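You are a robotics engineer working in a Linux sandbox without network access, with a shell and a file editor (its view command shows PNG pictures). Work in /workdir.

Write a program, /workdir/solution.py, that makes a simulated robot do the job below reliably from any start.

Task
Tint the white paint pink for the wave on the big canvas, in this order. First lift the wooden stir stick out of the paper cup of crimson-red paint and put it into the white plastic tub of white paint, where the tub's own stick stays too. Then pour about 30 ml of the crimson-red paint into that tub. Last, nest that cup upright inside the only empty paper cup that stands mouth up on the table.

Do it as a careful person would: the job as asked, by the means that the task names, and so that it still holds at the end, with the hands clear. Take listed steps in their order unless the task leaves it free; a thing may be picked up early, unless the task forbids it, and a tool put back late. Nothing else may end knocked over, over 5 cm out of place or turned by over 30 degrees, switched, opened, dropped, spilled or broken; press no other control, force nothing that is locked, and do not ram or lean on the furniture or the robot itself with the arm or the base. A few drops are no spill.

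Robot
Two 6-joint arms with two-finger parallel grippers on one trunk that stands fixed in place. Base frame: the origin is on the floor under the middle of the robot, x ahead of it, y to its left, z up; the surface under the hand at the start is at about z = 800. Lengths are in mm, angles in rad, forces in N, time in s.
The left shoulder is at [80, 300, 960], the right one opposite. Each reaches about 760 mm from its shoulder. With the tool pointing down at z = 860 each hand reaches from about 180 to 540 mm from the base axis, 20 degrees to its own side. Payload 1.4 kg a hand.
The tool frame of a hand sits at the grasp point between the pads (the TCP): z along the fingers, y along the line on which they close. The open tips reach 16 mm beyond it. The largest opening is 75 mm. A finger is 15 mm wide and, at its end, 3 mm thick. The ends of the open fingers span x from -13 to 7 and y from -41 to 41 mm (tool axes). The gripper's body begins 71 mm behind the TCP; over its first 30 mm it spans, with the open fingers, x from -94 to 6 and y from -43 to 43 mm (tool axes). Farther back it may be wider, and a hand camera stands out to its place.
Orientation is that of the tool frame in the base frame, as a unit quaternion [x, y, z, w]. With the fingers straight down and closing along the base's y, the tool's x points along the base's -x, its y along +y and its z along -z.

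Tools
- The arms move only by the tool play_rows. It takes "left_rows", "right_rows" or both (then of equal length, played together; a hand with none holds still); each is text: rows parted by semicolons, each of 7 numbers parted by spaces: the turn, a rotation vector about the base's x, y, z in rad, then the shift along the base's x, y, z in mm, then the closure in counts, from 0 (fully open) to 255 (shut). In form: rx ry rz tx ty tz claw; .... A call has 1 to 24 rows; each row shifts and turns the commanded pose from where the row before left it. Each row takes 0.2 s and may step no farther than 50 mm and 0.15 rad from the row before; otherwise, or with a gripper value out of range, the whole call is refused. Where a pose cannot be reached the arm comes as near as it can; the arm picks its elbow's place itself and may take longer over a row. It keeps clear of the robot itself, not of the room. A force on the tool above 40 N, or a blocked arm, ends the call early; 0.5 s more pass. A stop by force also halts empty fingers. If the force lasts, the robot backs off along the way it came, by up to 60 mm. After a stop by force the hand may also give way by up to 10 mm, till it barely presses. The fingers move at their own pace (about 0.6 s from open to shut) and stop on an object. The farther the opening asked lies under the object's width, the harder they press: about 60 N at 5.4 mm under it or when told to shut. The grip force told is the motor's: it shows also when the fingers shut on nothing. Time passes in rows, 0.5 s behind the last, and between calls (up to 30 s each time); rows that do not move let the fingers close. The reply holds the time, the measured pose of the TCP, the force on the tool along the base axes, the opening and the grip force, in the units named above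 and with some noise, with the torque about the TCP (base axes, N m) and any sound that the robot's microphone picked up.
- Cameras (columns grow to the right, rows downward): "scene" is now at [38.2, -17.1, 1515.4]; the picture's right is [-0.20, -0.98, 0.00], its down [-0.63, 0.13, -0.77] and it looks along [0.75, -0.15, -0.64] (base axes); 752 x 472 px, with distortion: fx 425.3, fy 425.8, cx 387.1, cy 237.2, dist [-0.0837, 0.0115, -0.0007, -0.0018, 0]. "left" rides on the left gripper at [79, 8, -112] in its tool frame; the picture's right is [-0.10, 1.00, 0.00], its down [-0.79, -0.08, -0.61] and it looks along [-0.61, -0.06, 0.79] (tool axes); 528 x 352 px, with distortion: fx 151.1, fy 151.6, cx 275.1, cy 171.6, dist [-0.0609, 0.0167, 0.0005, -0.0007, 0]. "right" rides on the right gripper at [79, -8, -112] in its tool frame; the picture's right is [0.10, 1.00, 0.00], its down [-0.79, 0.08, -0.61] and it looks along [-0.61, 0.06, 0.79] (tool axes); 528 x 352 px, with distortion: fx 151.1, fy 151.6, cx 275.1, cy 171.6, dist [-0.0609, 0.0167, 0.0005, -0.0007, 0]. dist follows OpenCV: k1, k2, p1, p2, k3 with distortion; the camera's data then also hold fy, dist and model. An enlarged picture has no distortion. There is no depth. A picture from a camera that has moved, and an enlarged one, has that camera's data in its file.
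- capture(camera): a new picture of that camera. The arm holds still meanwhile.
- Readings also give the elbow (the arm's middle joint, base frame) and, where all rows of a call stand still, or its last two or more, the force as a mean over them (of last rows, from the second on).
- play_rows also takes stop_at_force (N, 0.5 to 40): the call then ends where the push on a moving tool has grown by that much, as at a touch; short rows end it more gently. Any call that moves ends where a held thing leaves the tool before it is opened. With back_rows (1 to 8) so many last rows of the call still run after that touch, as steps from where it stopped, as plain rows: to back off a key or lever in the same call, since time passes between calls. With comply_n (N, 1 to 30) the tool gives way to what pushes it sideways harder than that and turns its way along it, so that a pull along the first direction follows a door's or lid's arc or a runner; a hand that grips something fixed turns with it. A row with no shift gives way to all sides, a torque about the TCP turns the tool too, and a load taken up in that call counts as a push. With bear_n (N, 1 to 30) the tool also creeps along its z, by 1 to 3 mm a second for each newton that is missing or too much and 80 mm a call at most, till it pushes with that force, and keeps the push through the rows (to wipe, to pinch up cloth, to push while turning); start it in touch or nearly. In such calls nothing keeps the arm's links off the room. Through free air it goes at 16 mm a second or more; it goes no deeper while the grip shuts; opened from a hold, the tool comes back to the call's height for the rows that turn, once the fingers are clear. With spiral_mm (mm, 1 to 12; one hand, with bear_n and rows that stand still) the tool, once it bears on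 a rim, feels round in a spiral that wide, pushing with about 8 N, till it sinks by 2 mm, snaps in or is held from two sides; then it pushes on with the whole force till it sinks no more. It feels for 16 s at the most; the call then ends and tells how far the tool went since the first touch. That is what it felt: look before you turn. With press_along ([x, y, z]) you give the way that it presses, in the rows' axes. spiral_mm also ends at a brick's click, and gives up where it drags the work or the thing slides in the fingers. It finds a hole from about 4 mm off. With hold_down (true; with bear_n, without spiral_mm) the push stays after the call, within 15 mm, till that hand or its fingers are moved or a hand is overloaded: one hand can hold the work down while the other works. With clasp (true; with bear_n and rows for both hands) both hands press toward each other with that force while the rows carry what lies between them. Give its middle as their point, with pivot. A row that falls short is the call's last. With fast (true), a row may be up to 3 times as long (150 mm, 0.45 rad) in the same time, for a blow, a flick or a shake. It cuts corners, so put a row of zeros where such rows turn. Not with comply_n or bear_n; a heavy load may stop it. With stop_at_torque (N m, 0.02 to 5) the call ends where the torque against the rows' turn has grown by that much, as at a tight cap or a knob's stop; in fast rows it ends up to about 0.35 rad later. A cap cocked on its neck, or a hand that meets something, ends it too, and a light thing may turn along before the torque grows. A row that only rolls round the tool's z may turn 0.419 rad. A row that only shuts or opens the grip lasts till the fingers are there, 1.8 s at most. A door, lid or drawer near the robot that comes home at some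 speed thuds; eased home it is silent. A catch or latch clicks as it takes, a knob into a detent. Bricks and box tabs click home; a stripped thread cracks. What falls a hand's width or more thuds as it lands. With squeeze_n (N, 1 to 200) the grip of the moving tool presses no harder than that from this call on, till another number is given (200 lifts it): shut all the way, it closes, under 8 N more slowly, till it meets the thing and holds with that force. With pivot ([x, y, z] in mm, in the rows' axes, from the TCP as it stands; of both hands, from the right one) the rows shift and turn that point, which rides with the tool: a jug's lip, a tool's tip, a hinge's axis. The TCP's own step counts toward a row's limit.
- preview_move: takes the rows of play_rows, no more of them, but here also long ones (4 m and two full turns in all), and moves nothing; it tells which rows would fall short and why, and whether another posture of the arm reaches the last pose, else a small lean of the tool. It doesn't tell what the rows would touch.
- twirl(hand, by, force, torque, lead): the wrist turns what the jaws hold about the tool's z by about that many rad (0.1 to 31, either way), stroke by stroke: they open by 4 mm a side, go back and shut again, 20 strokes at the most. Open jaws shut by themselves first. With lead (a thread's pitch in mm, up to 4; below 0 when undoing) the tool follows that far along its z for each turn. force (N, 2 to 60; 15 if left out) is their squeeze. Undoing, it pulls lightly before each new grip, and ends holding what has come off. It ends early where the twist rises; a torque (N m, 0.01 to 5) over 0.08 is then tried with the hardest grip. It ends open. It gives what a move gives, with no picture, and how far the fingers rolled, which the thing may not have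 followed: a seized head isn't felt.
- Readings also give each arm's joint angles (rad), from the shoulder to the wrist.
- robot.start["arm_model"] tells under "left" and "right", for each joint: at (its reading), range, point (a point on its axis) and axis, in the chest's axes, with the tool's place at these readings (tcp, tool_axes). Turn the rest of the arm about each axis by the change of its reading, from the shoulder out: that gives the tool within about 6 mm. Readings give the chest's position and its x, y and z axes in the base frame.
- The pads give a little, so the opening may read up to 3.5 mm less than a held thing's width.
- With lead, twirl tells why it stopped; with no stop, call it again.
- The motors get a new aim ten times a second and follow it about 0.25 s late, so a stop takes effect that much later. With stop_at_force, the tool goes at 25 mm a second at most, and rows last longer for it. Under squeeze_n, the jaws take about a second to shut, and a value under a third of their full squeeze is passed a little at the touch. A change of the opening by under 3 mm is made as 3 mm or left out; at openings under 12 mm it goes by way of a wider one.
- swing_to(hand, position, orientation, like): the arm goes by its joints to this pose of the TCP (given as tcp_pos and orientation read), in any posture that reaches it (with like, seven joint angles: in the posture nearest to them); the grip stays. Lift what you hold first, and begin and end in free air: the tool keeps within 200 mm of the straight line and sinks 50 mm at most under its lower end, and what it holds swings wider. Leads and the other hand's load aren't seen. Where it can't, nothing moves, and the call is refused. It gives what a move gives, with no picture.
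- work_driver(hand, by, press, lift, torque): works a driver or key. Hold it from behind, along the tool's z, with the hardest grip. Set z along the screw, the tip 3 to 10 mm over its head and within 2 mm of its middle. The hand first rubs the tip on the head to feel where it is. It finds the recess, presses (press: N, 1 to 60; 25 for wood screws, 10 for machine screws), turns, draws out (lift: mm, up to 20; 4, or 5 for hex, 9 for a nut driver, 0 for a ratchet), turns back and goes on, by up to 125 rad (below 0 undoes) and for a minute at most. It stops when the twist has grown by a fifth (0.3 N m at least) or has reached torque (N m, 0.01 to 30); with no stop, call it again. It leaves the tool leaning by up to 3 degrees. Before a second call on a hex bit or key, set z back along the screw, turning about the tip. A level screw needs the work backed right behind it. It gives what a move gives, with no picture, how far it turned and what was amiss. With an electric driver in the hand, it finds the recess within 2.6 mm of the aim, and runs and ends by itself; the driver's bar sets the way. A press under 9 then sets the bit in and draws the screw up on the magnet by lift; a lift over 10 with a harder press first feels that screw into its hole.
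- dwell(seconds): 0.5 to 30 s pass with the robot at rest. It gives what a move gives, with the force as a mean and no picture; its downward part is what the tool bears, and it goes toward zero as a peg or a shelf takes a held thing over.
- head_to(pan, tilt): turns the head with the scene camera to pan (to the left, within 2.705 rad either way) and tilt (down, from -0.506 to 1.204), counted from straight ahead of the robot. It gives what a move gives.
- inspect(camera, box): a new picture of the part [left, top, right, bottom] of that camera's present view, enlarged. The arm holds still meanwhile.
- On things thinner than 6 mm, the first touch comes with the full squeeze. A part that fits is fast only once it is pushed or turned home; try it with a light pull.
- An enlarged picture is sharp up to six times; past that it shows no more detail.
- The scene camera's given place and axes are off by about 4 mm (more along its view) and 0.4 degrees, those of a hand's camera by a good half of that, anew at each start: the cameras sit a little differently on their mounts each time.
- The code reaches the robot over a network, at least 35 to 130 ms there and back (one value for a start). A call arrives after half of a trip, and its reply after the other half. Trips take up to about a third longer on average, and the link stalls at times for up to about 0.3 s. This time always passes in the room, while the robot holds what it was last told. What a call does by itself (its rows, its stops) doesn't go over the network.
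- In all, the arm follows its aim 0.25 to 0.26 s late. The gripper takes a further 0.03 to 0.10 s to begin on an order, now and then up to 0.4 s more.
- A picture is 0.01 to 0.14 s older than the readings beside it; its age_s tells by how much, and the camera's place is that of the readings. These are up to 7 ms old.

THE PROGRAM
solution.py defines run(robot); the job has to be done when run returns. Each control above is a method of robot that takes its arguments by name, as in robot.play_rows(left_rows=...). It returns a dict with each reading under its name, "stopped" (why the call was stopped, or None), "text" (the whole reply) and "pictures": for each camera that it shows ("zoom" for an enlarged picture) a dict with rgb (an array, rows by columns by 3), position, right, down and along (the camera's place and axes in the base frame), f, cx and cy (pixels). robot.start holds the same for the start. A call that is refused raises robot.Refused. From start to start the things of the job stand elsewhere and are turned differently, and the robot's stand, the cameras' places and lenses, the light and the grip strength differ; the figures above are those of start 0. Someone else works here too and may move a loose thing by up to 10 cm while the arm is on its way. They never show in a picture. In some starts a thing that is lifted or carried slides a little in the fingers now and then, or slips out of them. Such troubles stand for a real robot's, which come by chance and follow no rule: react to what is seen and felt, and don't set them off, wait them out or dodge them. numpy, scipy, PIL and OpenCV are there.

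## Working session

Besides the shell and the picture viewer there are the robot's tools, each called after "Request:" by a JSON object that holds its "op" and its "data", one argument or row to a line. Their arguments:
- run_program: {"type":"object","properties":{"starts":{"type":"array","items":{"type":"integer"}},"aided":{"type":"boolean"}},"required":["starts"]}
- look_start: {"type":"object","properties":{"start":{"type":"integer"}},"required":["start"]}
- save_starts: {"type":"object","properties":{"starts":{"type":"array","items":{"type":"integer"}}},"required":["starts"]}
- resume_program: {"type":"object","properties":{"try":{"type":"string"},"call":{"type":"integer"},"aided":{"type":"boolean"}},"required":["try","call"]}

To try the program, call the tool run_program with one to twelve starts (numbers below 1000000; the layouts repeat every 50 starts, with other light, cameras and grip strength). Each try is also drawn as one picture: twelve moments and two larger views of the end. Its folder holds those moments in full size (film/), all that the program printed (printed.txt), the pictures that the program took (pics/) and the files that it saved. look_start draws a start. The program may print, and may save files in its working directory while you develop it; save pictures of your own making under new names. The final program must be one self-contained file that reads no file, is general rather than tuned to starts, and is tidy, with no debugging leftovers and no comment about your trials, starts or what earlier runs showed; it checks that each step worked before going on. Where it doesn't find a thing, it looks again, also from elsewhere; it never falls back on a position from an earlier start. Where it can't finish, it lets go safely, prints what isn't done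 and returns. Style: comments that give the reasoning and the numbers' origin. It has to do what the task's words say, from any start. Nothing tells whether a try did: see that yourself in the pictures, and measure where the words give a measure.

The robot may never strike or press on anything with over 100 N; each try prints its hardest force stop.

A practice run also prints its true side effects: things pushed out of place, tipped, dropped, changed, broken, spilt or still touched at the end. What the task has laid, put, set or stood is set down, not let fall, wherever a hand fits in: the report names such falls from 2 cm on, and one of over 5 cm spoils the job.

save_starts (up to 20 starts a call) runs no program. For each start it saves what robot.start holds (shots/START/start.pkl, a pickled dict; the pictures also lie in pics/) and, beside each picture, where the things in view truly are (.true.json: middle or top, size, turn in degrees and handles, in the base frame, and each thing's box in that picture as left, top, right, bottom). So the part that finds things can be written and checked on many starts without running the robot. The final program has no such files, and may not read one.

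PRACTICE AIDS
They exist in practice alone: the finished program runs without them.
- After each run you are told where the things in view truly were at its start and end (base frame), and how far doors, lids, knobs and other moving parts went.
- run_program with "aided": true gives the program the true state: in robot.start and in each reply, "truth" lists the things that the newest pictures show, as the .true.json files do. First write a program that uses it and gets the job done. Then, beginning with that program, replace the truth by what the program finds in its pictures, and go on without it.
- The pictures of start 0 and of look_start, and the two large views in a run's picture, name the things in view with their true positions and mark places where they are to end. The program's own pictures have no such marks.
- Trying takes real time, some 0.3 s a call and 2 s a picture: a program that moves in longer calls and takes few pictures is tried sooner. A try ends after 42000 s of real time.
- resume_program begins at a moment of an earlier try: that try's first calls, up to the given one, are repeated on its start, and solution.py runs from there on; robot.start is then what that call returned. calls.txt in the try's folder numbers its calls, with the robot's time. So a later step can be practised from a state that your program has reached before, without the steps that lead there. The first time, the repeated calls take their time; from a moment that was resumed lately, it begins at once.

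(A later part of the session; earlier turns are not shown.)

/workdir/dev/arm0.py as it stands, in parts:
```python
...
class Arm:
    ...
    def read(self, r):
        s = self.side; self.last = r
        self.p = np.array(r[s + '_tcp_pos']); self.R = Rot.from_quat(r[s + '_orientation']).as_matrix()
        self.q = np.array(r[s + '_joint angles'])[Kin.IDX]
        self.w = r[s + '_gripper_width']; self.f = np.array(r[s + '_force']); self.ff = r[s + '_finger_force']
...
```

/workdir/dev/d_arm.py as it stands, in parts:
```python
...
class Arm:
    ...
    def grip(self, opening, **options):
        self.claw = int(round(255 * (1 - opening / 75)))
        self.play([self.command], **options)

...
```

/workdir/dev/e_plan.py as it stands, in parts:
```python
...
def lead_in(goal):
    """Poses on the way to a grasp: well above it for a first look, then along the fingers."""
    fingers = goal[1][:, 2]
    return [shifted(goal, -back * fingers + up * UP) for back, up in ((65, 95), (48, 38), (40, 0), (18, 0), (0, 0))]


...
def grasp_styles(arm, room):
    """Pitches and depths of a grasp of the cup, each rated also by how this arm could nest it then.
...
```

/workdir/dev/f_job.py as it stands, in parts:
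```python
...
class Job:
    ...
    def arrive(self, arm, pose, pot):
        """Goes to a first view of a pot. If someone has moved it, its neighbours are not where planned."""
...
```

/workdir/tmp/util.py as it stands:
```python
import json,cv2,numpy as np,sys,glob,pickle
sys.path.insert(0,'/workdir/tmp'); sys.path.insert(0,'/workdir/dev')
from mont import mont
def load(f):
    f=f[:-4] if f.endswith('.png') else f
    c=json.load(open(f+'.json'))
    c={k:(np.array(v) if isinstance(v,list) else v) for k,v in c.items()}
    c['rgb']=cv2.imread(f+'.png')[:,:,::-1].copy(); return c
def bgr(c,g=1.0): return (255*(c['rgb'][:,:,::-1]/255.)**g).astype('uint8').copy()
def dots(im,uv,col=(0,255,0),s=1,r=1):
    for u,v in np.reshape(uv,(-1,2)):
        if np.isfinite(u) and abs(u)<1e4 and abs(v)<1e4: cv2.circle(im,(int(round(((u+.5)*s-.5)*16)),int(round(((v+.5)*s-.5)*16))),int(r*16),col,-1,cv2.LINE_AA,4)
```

```bash
cd /workdir; cat dev/f_job.py dev/z_dbg.py; cat mk.sh
```

```text
# ---------------------------------------------------------------- the job

WANTED_ML = 30.0


class Job:
    """The three steps. Each can be begun anew after a Trouble, whatever the hands hold by then."""

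    def __init__(self, robot):
        self.robot = robot
        self.arms = [Arm(robot, "left"), Arm(robot, "right")]
        self.room, self.head = None, None
        self.tub_sticks = self.white = self.paint = None
        self.poured, self.tilt_error = 0.0, 0.0

    @property
    def holder(self):
        return next((arm for arm in self.arms if arm.load), None)

    def park(self, arm):
        """Out to the arm's own side, where it hides nothing from the head camera."""
        way = 1 if arm.side == "left" else -1
        place, azimuth = np.array([380.0, 400 * way, TABLE + 240]), rad(10 * way)
        if arm.load:
            arm.travel((place + 30 * UP, arm.load.hand(place, azimuth)[1]), tries=1)
        elif np.linalg.norm(arm.read[0] - place) > 50:
            arm.travel((place, tool_axes(azimuth, rad(45))), tries=1)

    def survey(self, *kinds):
        """Finds those things, with the head turned other ways if one of them does not show."""
        for arm in self.arms:
            self.park(arm)
        for head in (self.head or (0.0, 0.8), (0.3, 0.7), (-0.3, 0.95), (0.0, 0.6)):
            if head != self.head:
                self.robot.head_to(pan=head[0], tilt=head[1])
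                self.head = head
            self.room = Room(self.robot, self.room and self.room.canvas)
            if all(self.room.find(kind) for kind in kinds):
                return
        raise Trouble("not found: " + ", ".join(kind for kind in kinds if not self.room.find(kind)))

    def sight(self, arm, pot, within=15):
        """Sets the arm's readings right by its own camera's view of a pot, so many mm off at most."""
        middle, radius = pot.ball()
        view = arm.look(middle, 0.85 * radius + within)
        base, axis, seen = pot.fit(view, pot.base, search=within, lean=within / 600)
        if seen < 0.55 or axis @ UP < 0.98:
            raise Trouble("the %s pot is not where it was" % pot.kind)
        arm.correct(base, axis, pot.base)

    def arrive(self, arm, pose, pot):
        """Goes to a first view of a pot. If someone has moved it, its neighbours are not where planned."""
        pose = arm.overhead(pose)
        arm.travel(arm.viewpoint(pose, pot.base + 15 * UP - pot.radii[0] * heading(bearing(pose[1][:, 2]))), tries=1)
        _, base, seen = self.room.zoom(pot)
        if seen > 0.7 and np.linalg.norm(base - pot.seen) > 8:
            raise Trouble("the %s pot was moved" % pot.kind)
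        self.sight(arm, pot, 45)

    def choose(self, plan):
        """The arm that does best by plan(arm), and its plan."""
        (cost, choice), arm = min(((plan(arm), arm) for arm in self.arms), key=lambda option: option[0][0])
        if cost == np.inf:
            raise Trouble("no arm has a clear way")
        return arm, choice

    def check_load(self, arm):
        """Measures anew how the thing sits in the fingers; it may have slid, or be gone."""
        foot, axis = arm.load.place(arm.pose)
        closing, kind = arm.pose[1][:, 1], arm.load.kind
        if kind == "cup":
            foot, axis, seen = fit_held_cup(arm.look(foot + 40 * axis, 62), foot, axis, closing, arm.width)
        else:
            view, top = arm.look(foot + 70 * axis, 100), foot + STICK_L * axis
            swings = [turn(rad(angle) * closing) @ axis for angle in (0, -10, 10, -20, 20, -30, 30)]
            foot, top, seen = max((fit_stick(view, top - STICK_L * up, top, closing, STICK_L, 8.0, 0.1)
                                   for up in swings), key=lambda fit: fit[2])
            axis = unit(top - foot)
        if seen < 0.4:
            raise Trouble("the %s does not show in the fingers" % kind)
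        arm.load = Load(kind, arm.pose, foot, axis)

    def withdraw(self, arm):
        """An empty hand draws its fingers back from whatever stands between them."""
        if arm.pose[0][2] < OVERHEAD:
            arm.go(shifted(arm.pose, -45 * arm.pose[1][:, 2] + 15 * UP), pace=12)

    # ------------------------------------------------------------ the stick

    def take_stick(self):
        cup = self.room.find("red")
        if not cup.leans:
            raise Trouble("no stick shows in the red cup")
        arm, goal = self.choose(lambda arm: plan_stick_grasp(arm, self.room, cup))
        arm.grip(STICK_OPENING)
        self.arrive(arm, lead_in(goal)[0], cup)
        goal = plan_stick_grasp(arm, self.room, cup)[1] or goal
        foot, top = stick_ends(cup.base, cup.leans[0], cup.rest)
        for stage in (1, 3):
            arm.reach(*lead_in(goal)[stage - 1:stage + 1], within=3, pace=20)
            self.sight(arm, cup)
            foot, top, seen = fit_stick(arm.look(top - 25 * unit(top - foot), 48), foot, top,
                                        heading(cup.leans[0] + np.pi / 2), 55, 3.0, 0.03)
            if seen < 0.5:
                raise Trouble("the stick does not show")
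            goal = top - STICK_GRIP * unit(top - foot), goal[1]
        arm.reach(goal, within=2.5, pace=10)
        arm.shut(8)
        if arm.width < 5:
            raise Trouble("the fingers missed the stick")
        arm.load = Load("stick", arm.pose, foot, unit(top - foot))
        # Half way between straight up and along itself, the foot comes out through the cup's middle.
        arm.go(shifted(arm.pose, 100 * unit(UP + unit(top - foot))), pace=12)

    def stand_stick(self, arm, pot):
        self.check_load(arm)
        goal = plan_stick_set(arm, self.room, pot)[1]
        if not goal:
            raise Trouble("no clear way into the %s pot" % pot.kind)
        self.arrive(arm, goal, pot)
        self.check_load(arm)
        goal = plan_stick_set(arm, self.room, pot)[1] or goal
        arm.travel(shifted(goal, (pot.height + 12) * UP), within=3)
        arm.reach(shifted(goal, (pot.height - 35) * UP), within=3, pace=12)
        self.sight(arm, pot)
        arm.reach(goal, tries=1, pace=10)
        arm.release(30)
        self.withdraw(arm)

    def move_stick(self):
        self.survey("red", "tub")
        if self.tub_sticks is None:
            self.tub_sticks = self.room.find("tub").wood
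        if not self.holder:
            self.take_stick()
        self.stand_stick(self.holder, self.room.find("tub"))
        self.survey("red", "tub")
        if self.room.find("red").leans or self.room.find("tub").wood < 1.25 * self.tub_sticks:
            raise Trouble("the stick is not in the tub")

    # ------------------------------------------------------------ the cup

    def take_cup(self):
        cup = self.room.find("red")
        arm, goal = self.choose(lambda arm: plan_cup_grasp(arm, self.room, cup.base, grasp_styles(arm, self.room)))
        self.arrive(arm, lead_in(goal)[0], cup)
        goal = plan_cup_grasp(arm, self.room, cup.base, grasp_styles(arm, self.room))[1]
        if not goal:
            raise Trouble("the cup is out of this arm's reach")
        arm.go(lead_in(goal)[0])
        for pose in lead_in(goal)[1:]:
            arm.reach(pose, within=2.5, pace=12)
            self.sight(arm, cup)
        arm.shut(3)
        if not 50 < arm.width < 71:
            raise Trouble("the fingers missed the cup")
        arm.load = Load("cup", arm.pose, cup.base, UP)
        self.room.pots.remove(cup)
        self.origin = cup.base
        arm.go(arm.raised(arm.pose, arm.pose[0][2] + 40), pace=8)
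        arm.go(arm.overhead(arm.pose), pace=15)
        self.check_load(arm)

    def set_cup_down(self, arm):
        goal = plan_set_down(arm, self.arms, self.room, self.origin)[1]
        if not goal:
            raise Trouble("no bare spot for the cup")
        arm.travel(shifted(goal, 25 * UP), within=2.5)
        # The joints are soft: told to go 4 mm too deep, the hand only rests the cup on the table.
        arm.go(shifted(goal, -4 * UP), pace=5)
        arm.release(75)
        self.withdraw(arm)

    def fetch_cup(self):
        """Ends with the cup in a hand that can nest it; it is set down and taken anew if need be."""
        for _ in range(3):
            if not self.holder:
                self.take_cup()
            if plan_nest(self.holder, self.room, self.holder.load)[0] <= REGRASP + 1:
                return self.holder
            self.set_cup_down(self.holder)
            self.survey("red", "tub", "empty")
        raise Trouble("the empty cup is out of reach")

    def tip(self, arm, last):
        """Tilts the cup over the tub as far as `last` and back."""
        tub = self.room.find("tub")
        plan = plan_pour(arm, self.room, last)[1]
        if not plan:
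            raise Trouble("no clear way to pour")

        def poses(begin, end):
            return [pour_pose(arm.load, tub, *plan, tilt) for tilt in np.linspace(begin, end, 9)[1:]]

        arm.travel(arm.overhead(pour_pose(arm.load, tub, *plan, 0.0)), tries=1)
        self.check_load(arm)
        plan = plan_pour(arm, self.room, last)[1] or plan
        dry = tilt_leaving(self.paint - self.poured) + self.tilt_error - rad(10)
        try:
            # Only the rolled hand's camera shows the tub below it; till then the cup stays higher.
            arm.reach(*(shifted(pose, 18 * UP) for pose in poses(0, dry)), tries=1, pace=20)
            self.sight(arm, tub, 35)
            arm.reach(poses(0, dry)[-1], within=3, pace=10)
            self.sight(arm, tub)
            self.check_load(arm)
            arm.go(*poses(dry, last), pace=14)
            arm.take(self.robot.dwell(seconds=5))
            reached = np.arccos(arm.load.place(arm.pose)[1] @ UP)
            arm.go(*poses(last, dry), pace=25)
            arm.take(self.robot.dwell(seconds=1.5))
        finally:
            if arm.load:
                arm.go(*poses(dry, 0), pace=20)
        return reached

    def pour(self):
        for _ in range(4):
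            if self.paint is None:
                self.paint, self.white = cup_holds(0, self.room.find("red").level - 1.3), self.room.find("tub").level
            if self.poured > WANTED_ML - 4:
                return
            arm = self.fetch_cup()
            reached = self.tip(arm, tilt_leaving(self.paint - WANTED_ML) + self.tilt_error)
            empty = self.room.find("empty")
            arm.travel(arm.overhead(nest_way(arm, arm.load, empty.base, plan_nest(arm, self.room, arm.load)[1])[0][0]), tries=1)
            view, base, seen = self.room.zoom(self.room.find("tub"))
            self.poured = tub_gain(self.white, tub_level(view, base))
            self.tilt_error = reached - tilt_leaving(self.paint - self.poured)
        raise Trouble("too little paint came out")

    def nest(self):
        arm, empty = self.fetch_cup(), self.room.find("empty")

        def way():
            return nest_way(arm, arm.load, empty.base, azimuth)[0]

        azimuth = plan_nest(arm, self.room, arm.load)[1]
        self.arrive(arm, way()[0], empty)
        self.check_load(arm)
        cost, azimuth = plan_nest(arm, self.room, arm.load)
        if cost == np.inf:
            raise Trouble("the empty cup is out of this hold's reach")
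        for stage in (0, 1):
            arm.reach(way()[stage], within=2.5, pace=10)
            self.sight(arm, empty)
        arm.reach(way()[2], within=2.5, tries=2, pace=6)
        arm.release(75)
        self.withdraw(arm)
        self.survey("red", "tub")


def run(robot):
    job = Job(robot)
    for arm in job.arms:
        arm.go(shifted(arm.pose, 80 * UP))
        job.park(arm)
        arm.calibrate()
    job.move_stick()
    job.pour()
    job.nest()


# ======== development only
import json as _json, traceback as _tb
np.set_printoptions(suppress=True, precision=1, linewidth=200)
_log = open('log.txt', 'w'); _short = []; _T = {}; _n = [0]
def L(*a): print('%3d' % _n[0], *a, file=_log, flush=True)
def P(*a): L(*a); _short.append(' '.join(str(x) for x in a))
_D = lambda a: np.round(np.degrees(a), 1)
def _ap(g): return '%s az%.0f p%.0f' % (g[0], _D(bearing(g[1][:, 2])), _D(np.arcsin(-g[1][2, 2])))
class _Spy:
    def __init__(s, r): s._r = r; s.start = r.start; s.Refused = r.Refused
    def __getattr__(s, k):
        f = getattr(s._r, k)
        def g(**kw):
            r = f(**kw); _n[0] += 1
            for t in r.get('truth') or []:
                if isinstance(t, dict) and 'centre' in t and 'upturned' not in t['name']:
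                    o = _T.get(t['name'])
                    if o and np.linalg.norm(np.subtract(o['centre'], t['centre'])) > 2.5: L('   TRUTH', t['name'], t['centre'], t.get('yaw'), t.get('tilt'), t.get('foot_top_z'))
                    if not o or np.linalg.norm(np.subtract(o['centre'], t['centre'])) > 2.5: _T[t['name']] = t
            if r.get('stopped'): P('STOPPED', r['stopped'])
            x = [k for k in r if 'reach' in k or 'sound' in k or 'hear' in k]
            if x: L('   NOTE', {k: str(r[k])[:150] for k in x})
            return r
        return g
def _wrap(cls, name, after):
    f = getattr(cls, name)
    def g(s, *a, **k):
        r = f(s, *a, **k); after(r, s, *a, **k); return r
    setattr(cls, name, g)
_wrap(Arm, 'reach', lambda r, s, *p, **k: L('reach', s.side[0], _ap(p[-1]), 'miss', s.pose[0] - p[-1][0], 'tw', _D(turn_vector(s.pose[1] @ p[-1][1].T)), 'lead', s.lead[0], 'slack %.0f' % s.slack([s.pose])[0]))
_wrap(Arm, 'correct', lambda r, s, seen, ax, base: L('  sight', seen - base, 'ax', _D(ax[:2]), 'off', s.offset, 'twist', _D(turn_vector(s.twist)), 'tcp-base', s.pose[0] - base))
_wrap(Arm, 'calibrate', lambda r, s: L('mount', s.mount))
_wrap(Arm, 'shut', lambda r, s, f: P('shut', s.side[0], s.width, _ap(s.pose)))
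_wrap(Job, 'check_load', lambda r, s, a: L('  load', a.load.kind, a.load.foot, _D(np.arcsin(a.load.axis[1:])), 'w', a.width))
_wrap(Job, 'survey', lambda r, s, *k: L('survey', [(p.kind, p.base[:2].round().tolist(), _D(p.leans).tolist(), p.level and round(float(p.level), 1), int(getattr(p, 'wood', 0))) for p in s.room.pots]))
_wrap(Job, 'tip', lambda r, s, a, last: P('tip: paint %.1f poured %.1f aim %.1f reached %.1f' % (s.paint, s.poured, _D(last), _D(r))))
_wrap(Job, 'pour', lambda r, s: P('poured %.1f err %.1f' % (s.poured, _D(s.tilt_error))))
_rel = Arm.release
def _release(s, o):
    if s.load: f, a = s.load.place(s.pose); P('release', s.load.kind, f, 'tilt', _D(np.arccos(a[2])))
    _rel(s, o)
Arm.release = _release
for _name in ('fit_round', 'fit_stick'):
    def _mk(f, name):
        def g(*a, **k):
            r = f(*a, **k)
            if r[2] < 0.8 and name == 'fit_round': L('   weak', name, round(r[2], 2))
            return r
        return g
    globals()[_name] = _mk(globals()[_name], _name)
_ti = Trouble.__init__
def _tinit(s, *a): P('TROUBLE', *a); _ti(s, *a)
Trouble.__init__ = _tinit
_Job = Job.__init__
def _jinit(s, r): _Job(s, r); _T['job'] = s
Job.__init__ = _jinit
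_run = run
def run(robot):
    try: _run(_Spy(robot))
    except Exception: P(_tb.format_exc()[-300:])
    j = _T.get('job')
    if j and j.paint and j.room.find('red') and j.room.find('tub'):
        P('END cup lost %.1f tub gained %.1f' % (j.paint - cup_holds(0, j.room.find('red').level - 1.3), tub_gain(j.white, j.room.find('tub').level)))
    print('\n'.join(_short))
cd /workdir; cat dev/a_geom.py dev/b_vision.py dev/c_space.py dev/d_arm.py dev/e_plan.py dev/f_job.py $1 > solution.py; python3 -c "import ast;ast.parse(open('solution.py').read())"; wc -l solution.py
```

```bash
cd /workdir; cat dev/b_vision.py
```

```text
# ---------------------------------------------------------------- seeing

def channel(view, name):
    """A colour measure of the picture, made once. Ratios don't depend on the light's strength."""
    if "planes" not in view:
        rgb = cv2.GaussianBlur(view["rgb"].astype(np.float32), (0, 0), 0.8)
        # Table, walls and cups are grey or white: what tint they show is the camera's cast.
        pixels = rgb[::4, ::4].reshape(-1, 3)
        grey = pixels[(np.ptp(pixels, axis=1) < 0.3 * pixels.max(1)) & (pixels.max(1) > 50)]
        cast = np.median(grey / grey.mean(1, keepdims=True), 0) if len(grey) > 200 else 1
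        view["planes"] = (rgb / cast).transpose(2, 0, 1)
    if name not in view:
        r, g, b = view["planes"]
        total = r + g + b + 30
        view[name] = {"teal": lambda: (g + b - 2 * r) / total,
                      "red": lambda: 2 * (r - np.maximum(g, b)) / total,
                      "wood": lambda: (np.minimum(r, 1.35 * g) + np.minimum(g, r) - 2 * b) / total,
                      "colour": lambda: np.ptp(view["planes"], axis=0) / total,
                      "green": lambda: np.log(g + 10),
                      "light": lambda: np.log(total)}[name]()
    return view[name]


def sample(image, pixels):
    pixels = np.asarray(pixels)
    return map_coordinates(image, [pixels[..., 1], pixels[..., 0]], order=1, cval=np.nan)


def in_picture(view, points, border=3):
    pixels = project(view, points)
    return ((pixels >= border) & (pixels < np.array(view["rgb"].shape[1::-1]) - border)).all(-1)


def ring(base, axis, radius, height, angles, toward):
    """Points on a round thing; angle 0 faces the point `toward`."""
    e1 = unit((toward - base) - axis * np.dot(toward - base, axis))
    radius, height, angles = (a[..., None] for a in np.broadcast_arrays(radius, height, angles))
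    return base + height * axis + radius * (np.cos(angles) * e1 + np.sin(angles) * np.cross(axis, e1))


def side_angle(base, axis, r0, flare, eye):
    """Where a cone's outline lies, counted round it from the side that faces the eye."""
    height = np.dot(eye - base, axis)
    away = np.linalg.norm(eye - base - height * axis)
    return np.arccos(np.clip((r0 + flare * height) / away, -0.95, 0.95))


def cup_radius(height):
    return CUP_R0 + CUP_FLARE * np.asarray(height)


def tub_radius(height):
    return TUB_R0 + TUB_FLARE * np.asarray(height)


def fit_edges(view, outline, guess, sigma, reaches):
    """Draws a model onto the picture's edges.

    outline(params) gives curves as (points, direction across the curve, channel, kind, least
    strength); kind is "fall" (the channel drops along that direction), "step" (it changes either
    way) or a bright ridge's half width in mm. Each pass looks `reach` mm to both sides of each curve and solves for the
    params, which sigma ties loosely to the guess. Returns them and the share of the model's
    points in the picture that lie on an edge; that is 0 if most of them are outside the picture.
    """
    guess, sigma = np.asarray(guess, float), np.asarray(sigma, float)
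    params = guess.copy()
    for reach in reaches:
        curves = outline(params)
        found, normals, strong, scales = [], [], [], []
        for points, across, name, kind, least in curves:
            pixels = project(view, points)
            scale = view["f"] / max(np.mean((points - view["position"]) @ view["along"]), 20.0)
            n = unit(np.gradient(pixels, axis=0)[:, ::-1] * [1, -1] + 1e-9)
            n *= np.sign(((project(view, points + across) - pixels) * n).sum(1, keepdims=True) + 1e-9)
            offsets = np.linspace(-1, 1, 61) * max(reach * scale, 1.5)

            def at(more):
                return sample(channel(view, name), pixels[:, None] + (offsets + more)[:, None] * n[:, None])

            if kind not in ("fall", "step"):
                half = max(kind * scale, 1.5)
                response = at(0) + 0.5 * (at(half / 3) + at(-half / 3)) - at(half) - at(-half)
                response = response / 2
            else:
                half = max(0.7 * scale, 1.2)
                response = at(-half) - at(half)
                response = np.abs(response) if kind == "step" else response
            response = np.nan_to_num(response)
            best = (response * (1 - 0.3 * np.linspace(-1, 1, 61) ** 2)).argmax(1)
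            found.append(pixels + offsets[best][:, None] * n)
            normals.append(n)
            strong.append(response[np.arange(len(best)), best] > least)
            scales.append(np.full(len(best), scale))
        found, normals, strong, scales = (np.concatenate(a) for a in (found, normals, strong, scales))

        def misses(q):
            pixels = project(view, np.concatenate([c[0] for c in outline(q)]))
            return ((pixels - found) * normals).sum(1) / scales

        slope = np.stack([(misses(params + d) - misses(params)) / d.sum()
                          for d in np.diag(np.minimum(sigma, 1.0) * 0.01)], 1)
        noise = np.maximum(reach / 6, 0.4 / scales)
        miss, step = misses(params), np.zeros(len(params))
        for widen in (6, 4, 2.5, 1.5, 1, 1):
            weight = strong / (1 + ((miss + slope @ step) / (noise * widen)) ** 2) ** 2 / noise ** 2
            step = np.linalg.solve(slope.T @ (slope * weight[:, None]) + np.diag(sigma ** -2.0),
                                   (guess - params) / sigma ** 2 - slope.T @ (weight * miss))
        params = params + step
    hits = strong & (np.abs(misses(params)) < np.maximum(0.7, 1.0 / scales))
    shown = in_picture(view, np.concatenate([c[0] for c in outline(params)]))
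    return params, hits[shown].mean() if shown.mean() > 0.35 else 0.0


def fit_round(view, outline, base, axis, place, lean, reaches):
    """Fits a round thing's foot and axis, known to `place` mm and `lean` rad; also gives the share seen."""
    e1 = unit(np.cross(axis, view["position"] - base))
    e2, middle = np.cross(axis, e1), base + 40 * axis

    def pose(q):
        tilted = unit(axis + q[3] * e1 + q[4] * e2)
        return middle + q[:3] - 40 * tilted, tilted

    q, seen = fit_edges(view, lambda q: outline(view["position"], *pose(q)), np.zeros(5),
                        np.r_[np.broadcast_to(place, 3), lean, lean], reaches)
    return (*pose(q), seen)


def best_place(view, score, base, search):
    """The foot within `search` mm of base for which score(feet) is highest, the nearer the better."""
    look = unit(base + 40 * UP - view["position"])
    side = unit(np.cross(look, UP))
    steps = np.linspace(-search, search, 25)
    grid = np.stack(np.meshgrid(steps, steps, steps[::6] * 0.7), -1).reshape(-1, 3)
    feet = base + grid @ np.array([side, np.cross(look, side), look])
    scores = score(feet) - 0.1 * ((grid / search) ** 2).mean(1)
    return feet[scores.argmax()], scores.max()


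def cup_outline(eye, base, axis):
    low, high = CUP_BAND
    side = side_angle(base, axis, CUP_R0, CUP_FLARE, eye)
    arc, heights = np.linspace(-0.9, 0.9, 36) * side, np.linspace(low + 2, high - 2, 20)
    curves = [(ring(base, axis, cup_radius(h), h, arc, eye), way * axis, "teal", "fall", 0.07)
              for h, way in ((high, 1), (low, -1))]
    for angle in (side, -side):
        points = ring(base, axis, cup_radius(heights), heights, angle, eye)
        curves.append((points, unit(points - base - heights[:, None] * axis), "teal", "fall", 0.07))
    return curves


def cup_rim(eye, base, axis):
    points = ring(base, axis, *CUP_BEAD, np.linspace(0, 2 * np.pi, 60, endpoint=False), eye)
    return points, unit(points - base - CUP_BEAD[1] * axis), "light", 1.7, 0.03


def band_score(view, feet, axis=UP):
    """For each place of a cup's foot: how well a teal band between two white ones shows there."""
    middle, eye = feet.mean(0), view["position"]
    side = side_angle(middle, axis, CUP_R0, CUP_FLARE, eye)
    angles = np.linspace(-0.8, 0.8, 7) * side

    def teal(radius, heights, angles):
        offsets = ring(middle, axis, radius, heights, angles, eye).reshape(-1, 3) - middle
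        values = sample(channel(view, "teal"), project(view, feet[:, None] + offsets))
        return np.clip((np.nan_to_num(values, nan=0.17) - 0.1) / 0.14, 0, 1).mean(1)

    inner, outer = np.array([[20.0], [38.0], [56.0]]), np.array([[5.0], [11.0], [65.0], [70.0]])
    beside = teal(cup_radius(inner) + 5, inner, np.array([side, -side]))
    return teal(cup_radius(inner), inner, angles) - teal(cup_radius(outer), outer, angles) - 0.4 * beside


def fit_cup(view, base, axis=UP, search=25.0, lean=0.2):
    """The standing cup near base. From low down its rim shows no ridge and is left out."""
    base = best_place(view, lambda feet: band_score(view, feet, axis), base, search)[0]
    from_above = bool(unit(view["position"] - base - CUP_H * axis) @ axis > 0.35)
    return fit_round(view, lambda *pose: cup_outline(*pose) + [cup_rim(*pose)] * from_above,
                     base, axis, 30.0, lean, (8, 6, 4, 3, 2, 1.5, 1.5))


def fit_held_cup(view, base, axis, closing, width):
    """The cup between the fingers, which flatten it to their width along the line of closing."""
    def outline(eye, base, axis):
        arc = np.linspace(-0.85, 0.85, 30) * side_angle(base, axis, CUP_R0, CUP_FLARE, eye)
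        foot = ring(base, axis, CUP_R0, 0.0, arc, eye), -axis, "light", "step", 0.05
        y = unit(closing - axis * (closing @ axis))
        return [(points - np.outer((points - base) @ y, y) * max(1 - width / CUP_WIDTH, 0), *rest)
                for points, *rest in cup_outline(eye, base, axis) + [foot]]

    base = best_place(view, lambda feet: band_score(view, feet, axis), base, 15.0)[0]
    return fit_round(view, outline, base, axis, 15.0, 0.3, (10, 8, 6, 4, 3, 2, 1.5, 1.5))


def tub_outline(eye, base, axis):
    rim = ring(base, axis, *TUB_BEAD, np.linspace(0, 2 * np.pi, 80, endpoint=False), eye)
    side, heights = side_angle(base, axis, TUB_R0, TUB_FLARE, eye), np.linspace(10, 68, 20)
    foot = ring(base, axis, tub_radius(1.0), 2.0, np.linspace(-0.85, 0.85, 30) * side, eye)
    curves = [(rim, unit(rim - base - TUB_BEAD[1] * axis), "light", 3.2, 0.03), (foot, -axis, "light", "fall", 0.04)]
    for angle in (side, -side):
        points = ring(base, axis, tub_radius(heights), heights, angle, eye)
        curves.append((points, unit(points - base - heights[:, None] * axis), "light", "fall", 0.04))
    return curves


def tub_score(view, feet):
    """For each place of the tub's foot: how well its bright rim and body show there."""
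    middle, scores = feet.mean(0), []
    for points, across, _, kind, _ in tub_outline(view["position"], middle, UP):
        def light(by):
            return sample(channel(view, "light"), project(view, feet[:, None] + (points + by * across - middle)[::2]))

        contrast = light(-4) - light(4) if kind == "fall" else light(0) - np.maximum(light(-6), light(6))
        scores.append(np.clip(np.nan_to_num(contrast) / 0.15, -0.3, 1).mean(1))
    return np.average(scores, 0, weights=[3, 1, 1, 1])


def fit_tub(view, base, search=25.0, lean=0.2):
    base = best_place(view, lambda feet: tub_score(view, feet), base, search)[0]
    return fit_round(view, tub_outline, base, UP, 30.0, lean, (8, 6, 4, 3, 2, 1.5, 1.5))


def far_wall(view, name, base, radius, heights, spread):
    """A channel's values (height, angle) on the inside of the wall that faces the camera."""
    heights, angles = np.asarray(heights, float)[:, None], np.pi + np.linspace(-spread, spread, 61)
    points = ring(base, UP, radius(heights) - 0.5, heights, angles, view["position"])
    return sample(channel(view, name), project(view, points))


def coloured_level(view, base, radius, low, high):
    """The height at which red or pink paint meets the far wall: the sharpest rise of green.

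    The stain above it fades slowly, and the median along the wall passes over glints and sticks.
    """
    heights = np.arange(low, high, 0.1)
    green = np.nanmedian(far_wall(view, "green", base, radius, heights, 0.55), 1)
    return heights[(gaussian_filter1d(green, 4, order=1) - gaussian_filter1d(green, 25, order=1)).argmax()]


def tub_level(view, base):
    """The paint's height in the tub. While it is white it shows only by its meniscus's thin glint."""
    if np.nanmedian(far_wall(view, "red", base, tub_radius, [48, 52, 56], 0.5)) > 0.03:
        return coloured_level(view, base, tub_radius, 45, 85)
    heights = np.arange(45, 78, 0.1)
    light = np.nanmean(far_wall(view, "light", base, tub_radius, heights, 1.2), 1)
    return heights[30 + gaussian_filter1d(light, 7, order=2)[30:-30].argmin()] + GLINT_DEPTH


def content(view, base):
    """What a standing cup holds, from its far wall as deep as that shows: "red", "empty" or "other"."""
    def wall(name, heights):
        return np.nanmedian(far_wall(view, name, base, cup_radius, heights, 0.35))

    deep = [29, 32, 35]
    if wall("red", deep) > 0.45:
        return "red"
    clean = wall("colour", deep) < 0.08 and wall("light", deep) > wall("light", [66, 69, 72]) - 0.6
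    return "empty" if clean else "other"


def stick_ends(base, lean, rest):
    """Foot and top of a stick that rests across a pot, leaning toward the azimuth `lean`."""
    out, height, slope, _ = rest
    foot = base + out * heading(lean) + height * UP
    return foot, foot + STICK_L * (heading(lean) * np.cos(slope) + UP * np.sin(slope))


def stick_leans(view, base, rest):
    """The azimuths, the clearest first, toward which a stick's bare top stands out of a pot."""
    leans = rad(np.arange(0, 360, 2.0))
    foot, top = stick_ends(base, leans, rest)
    along = unit(top - foot)
    aside = unit(np.cross(along, top - view["position"]))

    def wood(down, by):
        points = top[:, None] - np.multiply.outer(down, along).transpose(1, 0, 2) + by * aside[:, None]
        return np.nan_to_num(sample(channel(view, "wood"), project(view, points)))

    # Both halves of the bare part have to show, or it is a stick that stands behind the pot.
    down = np.linspace(4, rest[3], 12)
    near = np.max([wood(down, by) for by in (-1.5, 0, 1.5)], 0)
    score = (near - np.maximum(wood(down, -12), wood(down, 12)).clip(0)).reshape(-1, 2, 6).mean(2).min(1)
    score = gaussian_filter1d(score - 0.5 * wood(np.array([-6.0, -10.0]), 0).clip(0).mean(1), 2, mode="wrap")
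    peaks = np.flatnonzero((score == maximum_filter1d(score, 17, mode="wrap")) & (score > 0.07))
    return list(leans[peaks[np.argsort(-score[peaks])]])


def wood_area(view, base):
    """The square mm of bare wood that show over the tub's mouth."""
    steps = np.arange(-80, 81.0)
    grid = np.stack(np.meshgrid(steps, steps, [TUB_H]), -1).reshape(-1, 3)
    wood = sample(channel(view, "wood"), project(view, base + grid[np.hypot(grid[:, 0], grid[:, 1]) < 80]))
    return np.sum(np.nan_to_num(wood) > 0.15)


def fit_stick(view, foot, top, edge, bare, place, lean):
    """A stick seen from its face; `bare` mm of it show from the top down, and its red foot if all.

    Returns its foot, its top and the share of its outline that was seen.
    """
    along = unit(top - foot)
    face = np.cross(along, edge)

    def ends(q):
        up = unit(along + q[3] * edge + q[4] * face)
        return top + q[:3] - STICK_L * up, top + q[:3]

    def outline(q):
        low, high = ends(q)
        up, arc = unit(high - low), np.linspace(-1.0, 1.0, 12)[:, None]
        parts = [(high, up, np.linspace(8, min(bare, 85), 24), "wood")]
        parts += [(low, -up, np.linspace(8, 32, 12), "red")] * (bare >= STICK_L)
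        curves = []
        for end, out, lengths, name in parts:
            curves += [(end - lengths[:, None] * out + way * STICK_W / 2 * edge, way * edge, name, "fall", 0.05)
                       for way in (1, -1)]
            round_end = end + 5.5 * (np.cos(arc) - 1) * out + STICK_W / 2 * np.sin(arc) * edge
            curves.append((round_end, out, name, "fall", 0.05))
        return curves

    q, seen = fit_edges(view, outline, np.zeros(5), np.r_[np.full(3, place), lean, lean], (14, 10, 7, 5, 3, 2, 1.5))
    return (*ends(q), seen)


def finger_shift(view, hand):
    """How far the open fingers appear from their place, in tool axes, and the share seen of them."""
    t = np.linspace(0, 1, 20)[:, None]

    def outline(q):
        return [(hand[0] + (q + (a + t * np.subtract(b, a)) * [1, way, 1]) @ hand[1].T,
                 way * inward * hand[1][:, 1], "light", "fall", 0.2)
                for a, b, inward in FINGER_EDGES for way in (1, -1)]

    return fit_edges(view, outline, np.zeros(3), [2, 2, 2], (5, 4, 3, 2, 1.5))


def top_view(view, name, z):
    """A channel of the picture laid flat on the level z, as a map of the table."""
    return sample(channel(view, name), project(view, MAP + z * UP))


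def cup_guesses(view):
    """Feet of possible cups: each teal patch of the picture, tried as a cup's band."""
    count, _, stats, middles = cv2.connectedComponentsWithStats((channel(view, "teal") > 0.17).astype(np.uint8))
    found = []
    for (_, _, wide, high, area), middle in zip(stats[1:], middles[1:]):
        if area < 25 or max(wide, high) > 90:
            continue
        near = on_level(view, middle, TABLE + 38)
        foot = near + 24 * heading(bearing(near - view["position"])) - 38 * UP
        if 200 < foot[0] < 1100 and abs(foot[1]) < 700:
            steps = np.arange(-36, 37, 4.0)
            feet = foot + np.stack(np.meshgrid(steps, steps, [0.0]), -1).reshape(-1, 3)
            scores = band_score(view, feet)
            found.append((scores.max(), feet[scores.argmax()]))
    guesses = []
    for score, foot in sorted(found, key=lambda f: -f[0]):
        if score > 0.35 and all(np.linalg.norm(foot - other) > 50 for other in guesses):
            guesses.append(foot)
    return guesses


def tub_guess(view):
    """The foot under the best bright ring of the tub's size at the height of its rim."""
    light = np.nan_to_num(top_view(view, "light", TABLE + TUB_BEAD[1])).astype(np.float32)
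    score = 0
    for way in heading(np.linspace(0, 2 * np.pi, 32, endpoint=False)):
        inner, rim, outer = (cv2.warpAffine(light, np.array([[1, 0, -way[1] * r], [0, 1, -way[0] * r]]), light.shape[::-1])
                             for r in (TUB_BEAD[0] + np.array([-6.5, 0, 6.5])) / MAP_STEP)
        score = score + np.clip(rim - np.maximum(inner, outer), -0.05, 0.12)
    return MAP.reshape(-1, 3)[score.argmax()] + TABLE * UP


def find_canvas(view):
    """Middle and azimuth of the rectangle with the best edges round the most colour."""
    light = cv2.GaussianBlur(top_view(view, "light", CANVAS_TOP).astype(np.float32), (0, 0), 1.5)
    edges = np.clip(np.nan_to_num(np.hypot(*np.gradient(light))) / 0.03, 0, 1)[::2, ::2]
    colour = (np.nan_to_num(top_view(view, "colour", CANVAS_TOP)) > 0.25).astype(np.float32)[::2, ::2]
    offsets, best = MAP[:262:2, :262:2] - MAP[130, 130], []
    for azimuth in rad(np.arange(-90, 90, 2)):
        aside = to_rectangle(offsets, 0, azimuth, CANVAS_SIZE)
        score = sum(cv2.filter2D(image, -1, mask / mask.sum(), borderType=cv2.BORDER_CONSTANT)
                    for image, mask in ((edges, np.abs(aside) < 6), (colour, aside < 0)))
        best.append((score.max(), MAP[::2, ::2].reshape(-1, 3)[score.argmax()], azimuth))
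    return max(best, key=lambda b: b[0])[1:]


def clutter_map(view, near):
    """For each cell of the map, the way in mm to the nearest one that is not bare table top.

    Tools, hoses and the floor are less than half as bright as the top round the point `near`.
    """
    light = top_view(view, "light", (TABLE + CLUTTER_TOP) / 2 - 6)
    table = np.nanpercentile(light[np.linalg.norm((MAP - near)[..., :2], axis=-1) < 200], 60)
    bare = np.nan_to_num(light - table, nan=-1) > -0.75
    return cv2.distanceTransform(bare.astype(np.uint8), cv2.DIST_L2, 5) * MAP_STEP


def enlarge(robot, camera, view, point, radius):
    """A new, enlarged picture of the ball round a point; view tells where that camera is."""
    look = unit(point - view["position"])
    rim = project(view, ring(point, look, radius, 0.0, np.linspace(0, 2 * np.pi, 12), point + view["down"]))
    size = np.array(view["rgb"].shape[1::-1])
    low, high = np.clip(rim.min(0), 0, size - 24), np.clip(rim.max(0), 24, size)
    box = [int(v) for v in (*np.minimum(low, high - 24), *np.maximum(high, low + 24))]
    return dict(robot.inspect(camera=camera, box=box)["pictures"]["zoom"])
```

```bash
cd /workdir; cat tmp/v.py; python3 tmp/v.py 011_start8 3 0.6 061 062 066 070 075 080; ls runs/011_start8/film; cat runs/011_start8/printed.txt
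```

```text
from util import *
import re
run=glob.glob('runs/%03d_*'%int(sys.argv[1]))[0]; cols=int(sys.argv[2]); sc=float(sys.argv[3]); ims=[]
for n in sys.argv[4:]:
    if '/' in n: r,n=n.split('/'); run=glob.glob('runs/%03d_*'%int(r))[0]
    f=glob.glob(f'{run}/pics/{int(n):03d}_*.png')[0]; im=cv2.imread(f)
    if im.shape[1]==528: im=im[::-1,::-1].copy()
    ims.append(cv2.resize(im,(528,int(528*im.shape[0]/im.shape[1])),interpolation=cv2.INTER_AREA) if sc<=1 else im)
mont(ims,'tmp/m.png',cols,sc if sc<=1 else sc-1 if sc>=2 else 1,sys.argv[4:])
00_0s.png
01_6s.png
02_18s.png
03_23s.png
04_28s.png
05_41s.png
06_49s.png
07_56s.png
08_63s.png
09_68s.png
10_79s.png
11_83s.png
shut l 14.5 [544.3 -39.7 915.2] az-28 p25
release stick [ 386.1 -143.7  807.9] tilt 15.0
shut l 0.0 [585.1 -64.9 867.3] az-11 p29
TROUBLE the fingers missed the cup
urn r
  File "solution.py", line 1304, in pour
    arm = self.fetch_cup()
  File "solution.py", line 1260, in fetch_cup
    self.take_cup()
    ~~~~~~~~~~~~~^^
  File "solution.py", line 1238, in take_cup
    raise Trouble("the fingers missed the cup")
<run_path>.Trouble: the fingers missed the cup

END cup lost 0.0 tub gained 0.0Traceback (most recent call last):
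  File "/workdir/tmp/v.py", line 3, in <module>
    run=glob.glob('runs/%03d_*'%int(sys.argv[1]))[0]; cols=int(sys.argv[2]); sc=float(sys.argv[3]); ims=[]
                                ~~~^^^^^^^^^^^^^
ValueError: invalid literal for int() with base 10: '011_start8'
```

View /workdir/tmp/m.png

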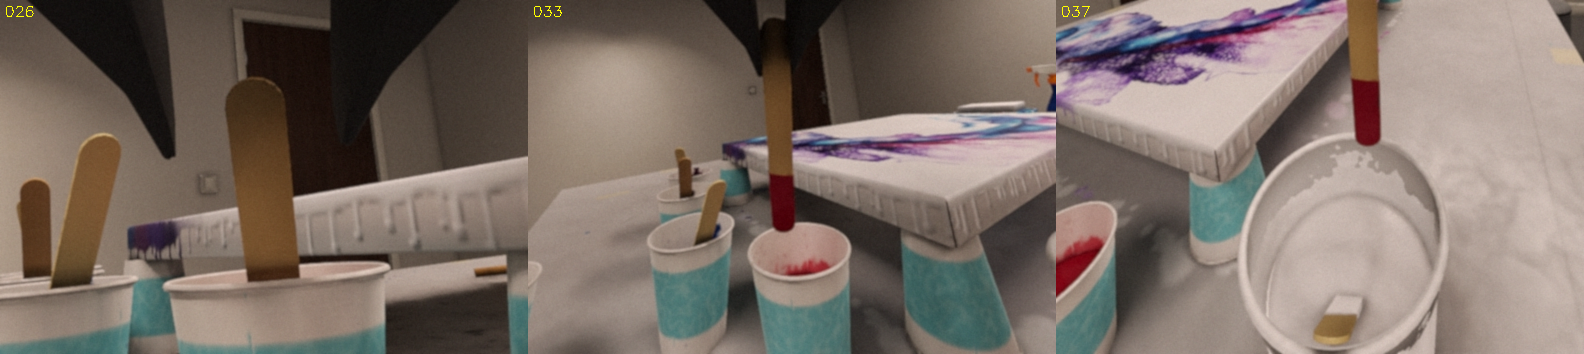

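View /workdir/runs/011_start8/film.png

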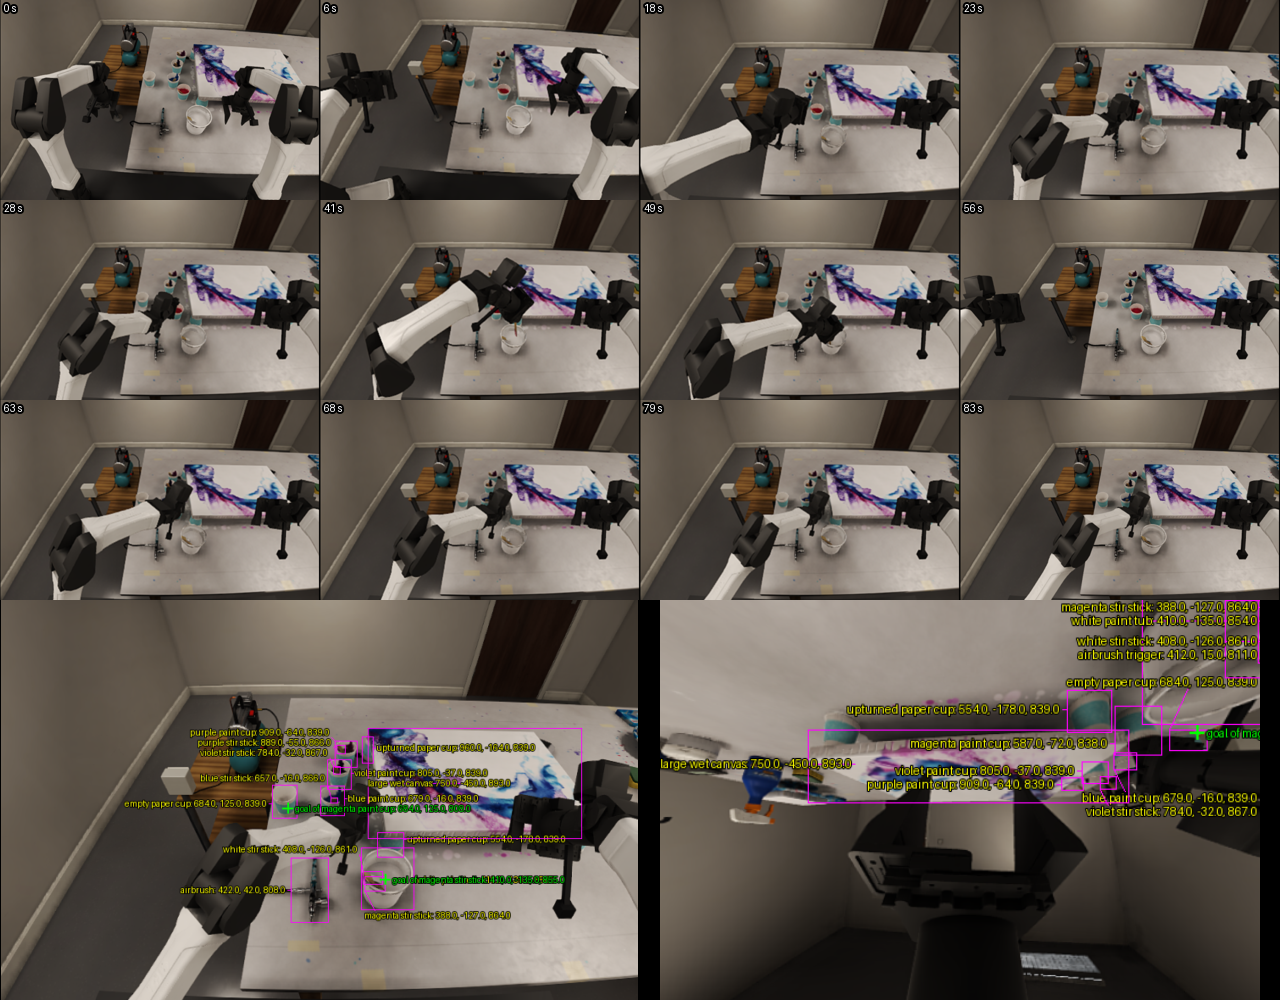

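```bash
cd /workdir; python3 tmp/v.py 11 3 1 061 062 066 070 075 080
```

```text
(no output)
```

View /workdir/tmp/m.png

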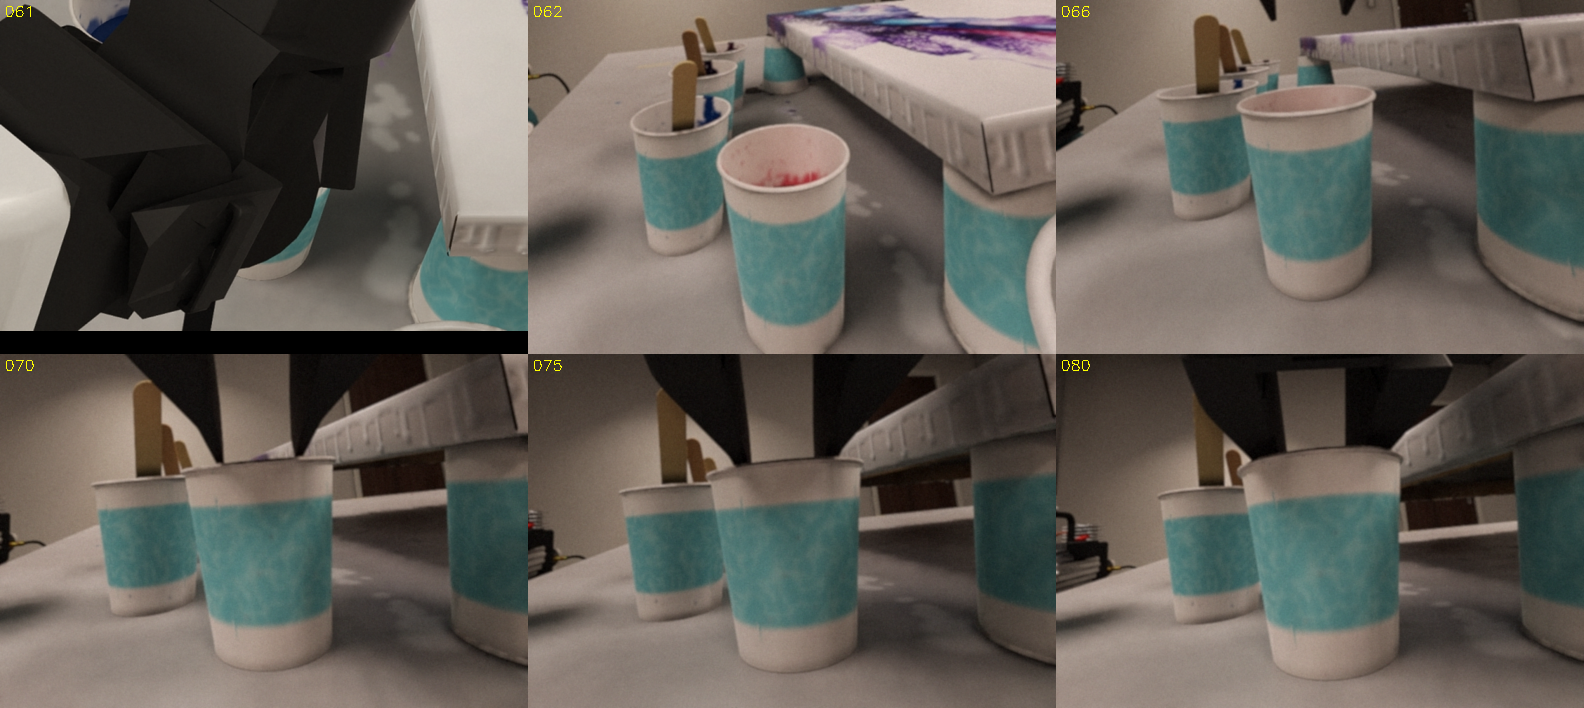

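```bash
cd /workdir; python3 - <<'E'
import re
p='dev/f_job.py'; s=open(p).read()
s=s.replace("""grasp_styles(arm, self.room)))
        self.arrive(arm, lead_in(goal)[0], cup)""","""grasp_styles(arm, self.room)))
        arm.grip(75)
        self.arrive(arm, lead_in(goal)[0], cup)""")
open(p,'w').write(s)
E
sh mk.sh dev/z_dbg.py
```

```text
1409 solution.py
```

Request:
{"op": "run_program", "data": {
  "starts": [8,1],
  "aided": true
}}

```text
start 8: the program ran to its end; ended at 103 s after 80 calls; force stops 0; side effects: magenta cup tipped; magenta cup is still touched; picture: runs/012_start8/film.png
truly, at the start (base frame, mm): magenta stir stick middle [575.0, -62.0, 867.0], turned 148.0 degrees; white paint tub middle [410.0, -135.0, 854.0], turned 90.0 degrees; magenta paint cup middle [593.0, -73.0, 839.0], turned 90.0 degrees; empty paper cup middle [684.0, 125.0, 839.0], turned -144.0 degrees; white stir stick middle [407.0, -126.0, 861.0], turned 109.0 degrees; upturned paper cup middle [554.0, -178.0, 839.0], turned -50.0 degrees; airbrush middle [422.0, 42.0, 808.0], turned 179.0 degrees; airbrush trigger middle [412.0, 15.0, 811.0], slid to -0.0 (shut 0.0, open 3.0); large wet canvas middle [750.0, -450.0, 893.0], turned 90.0 degrees; blue stir stick middle [658.0, -18.0, 867.0], turned -173.0 degrees; blue paint cup middle [679.0, -16.0, 839.0], turned 90.0 degrees; upturned paper cup middle [554.0, -722.0, 839.0], turned -50.0 degrees
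truly, at the end (base frame, mm): magenta stir stick middle [388.0, -127.0, 865.0], turned 102.0 degrees; white paint tub middle [410.0, -135.0, 854.0], turned 90.0 degrees; magenta paint cup middle [433.0, -104.0, 962.0], turned 35.0 degrees; empty paper cup middle [684.0, 125.0, 839.0], turned -144.0 degrees; white stir stick middle [408.0, -126.0, 861.0], turned 108.0 degrees; upturned paper cup middle [554.0, -178.0, 839.0], turned -50.0 degrees; airbrush trigger middle [412.0, 15.0, 811.0], slid to -0.0 (shut 0.0, open 3.0); airbrush middle [422.0, 42.0, 808.0], turned 179.0 degrees; blue stir stick middle [658.0, -17.0, 867.0], turned -174.0 degrees; blue paint cup middle [679.0, -16.0, 839.0], turned 90.0 degrees; large wet canvas middle [750.0, -450.0, 893.0], turned 90.0 degrees; violet stir stick middle [784.0, -32.0, 867.0], turned 167.0 degrees; upturned paper cup middle [554.0, -722.0, 839.0], turned -50.0 degrees; violet paint cup middle [805.0, -37.0, 839.0], turned 90.0 degrees
truly, parts that move: airbrush trigger slides from 0 (shut) to 3 (open) mm: -0 at the start, -0 to -0 on the way, -0 at the end
shut l 14.5 [541.4 -38.5 915.4] az-28 p25
release stick [ 384.7 -143.9  805.5] tilt 15.0
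shut l 62.3 [586.6 -68.6 868.8] az-11 p28
y", line 1359, in g
    r = f(**kw); _n[0] += 1
           ~~~~~~~~~~~~^^
Refused: row 1 steps farther than a row can; nothing moved

start 1: the program ran to its end; ended at 166 s after 112 calls; force stops 0; side effects: magenta cup is still touched; picture: runs/012_start1/film.png
truly, at the start (base frame, mm): magenta stir stick middle [675.0, -62.0, 867.0], turned 148.0 degrees; white paint tub middle [510.0, -135.0, 854.0], turned 90.0 degrees; magenta paint cup middle [693.0, -73.0, 839.0], turned 90.0 degrees; empty paper cup middle [753.0, 132.0, 839.0], turned -169.0 degrees; white stir stick middle [507.0, -126.0, 861.0], turned 109.0 degrees; upturned paper cup middle [654.0, -178.0, 839.0], turned -50.0 degrees; airbrush middle [522.0, 42.0, 808.0], turned 179.0 degrees; airbrush trigger middle [512.0, 15.0, 811.0], slid to -0.0 (shut 0.0, open 3.0)
truly, at the end (base frame, mm): magenta stir stick middle [495.0, -130.0, 862.0], turned 113.0 degrees; white paint tub middle [510.0, -135.0, 854.0], turned 90.0 degrees; magenta paint cup middle [485.0, -141.0, 971.0], turned 83.0 degrees; empty paper cup middle [753.0, 132.0, 839.0], turned -169.0 degrees; white stir stick middle [509.0, -127.0, 862.0], turned 112.0 degrees; upturned paper cup middle [654.0, -178.0, 839.0], turned -50.0 degrees; airbrush trigger middle [512.0, 15.0, 811.0], slid to -0.0 (shut 0.0, open 3.0); airbrush middle [522.0, 42.0, 808.0], turned 179.0 degrees; blue stir stick middle [757.0, -16.0, 866.0], turned -176.0 degrees; blue paint cup middle [779.0, -16.0, 839.0], turned 90.0 degrees; violet stir stick middle [884.0, -32.0, 867.0], turned 167.0 degrees
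truly, parts that move: airbrush trigger slides from 0 (shut) to 3 (open) mm: -0 at the start, -0 to -0 on the way, -0 at the end
shut l 14.6 [645.  -47.5 915.7] az-34 p25
release stick [ 491.9 -157.6  811.7] tilt 20.6
shut l 63.1 [687.5 -73.6 868.7] az-12 p21
tip: paint 79.6 poured 0.0 aim 59.6 reached 59.3
tip: paint 79.6 poured 13.2 aim 64.1 reached 64.1
y", line 1359, in g
    r = f(**kw); _n[0] += 1
           ~~~~~~~~~~~~^^
Refused: row 1 steps farther than a row can; nothing moved
```

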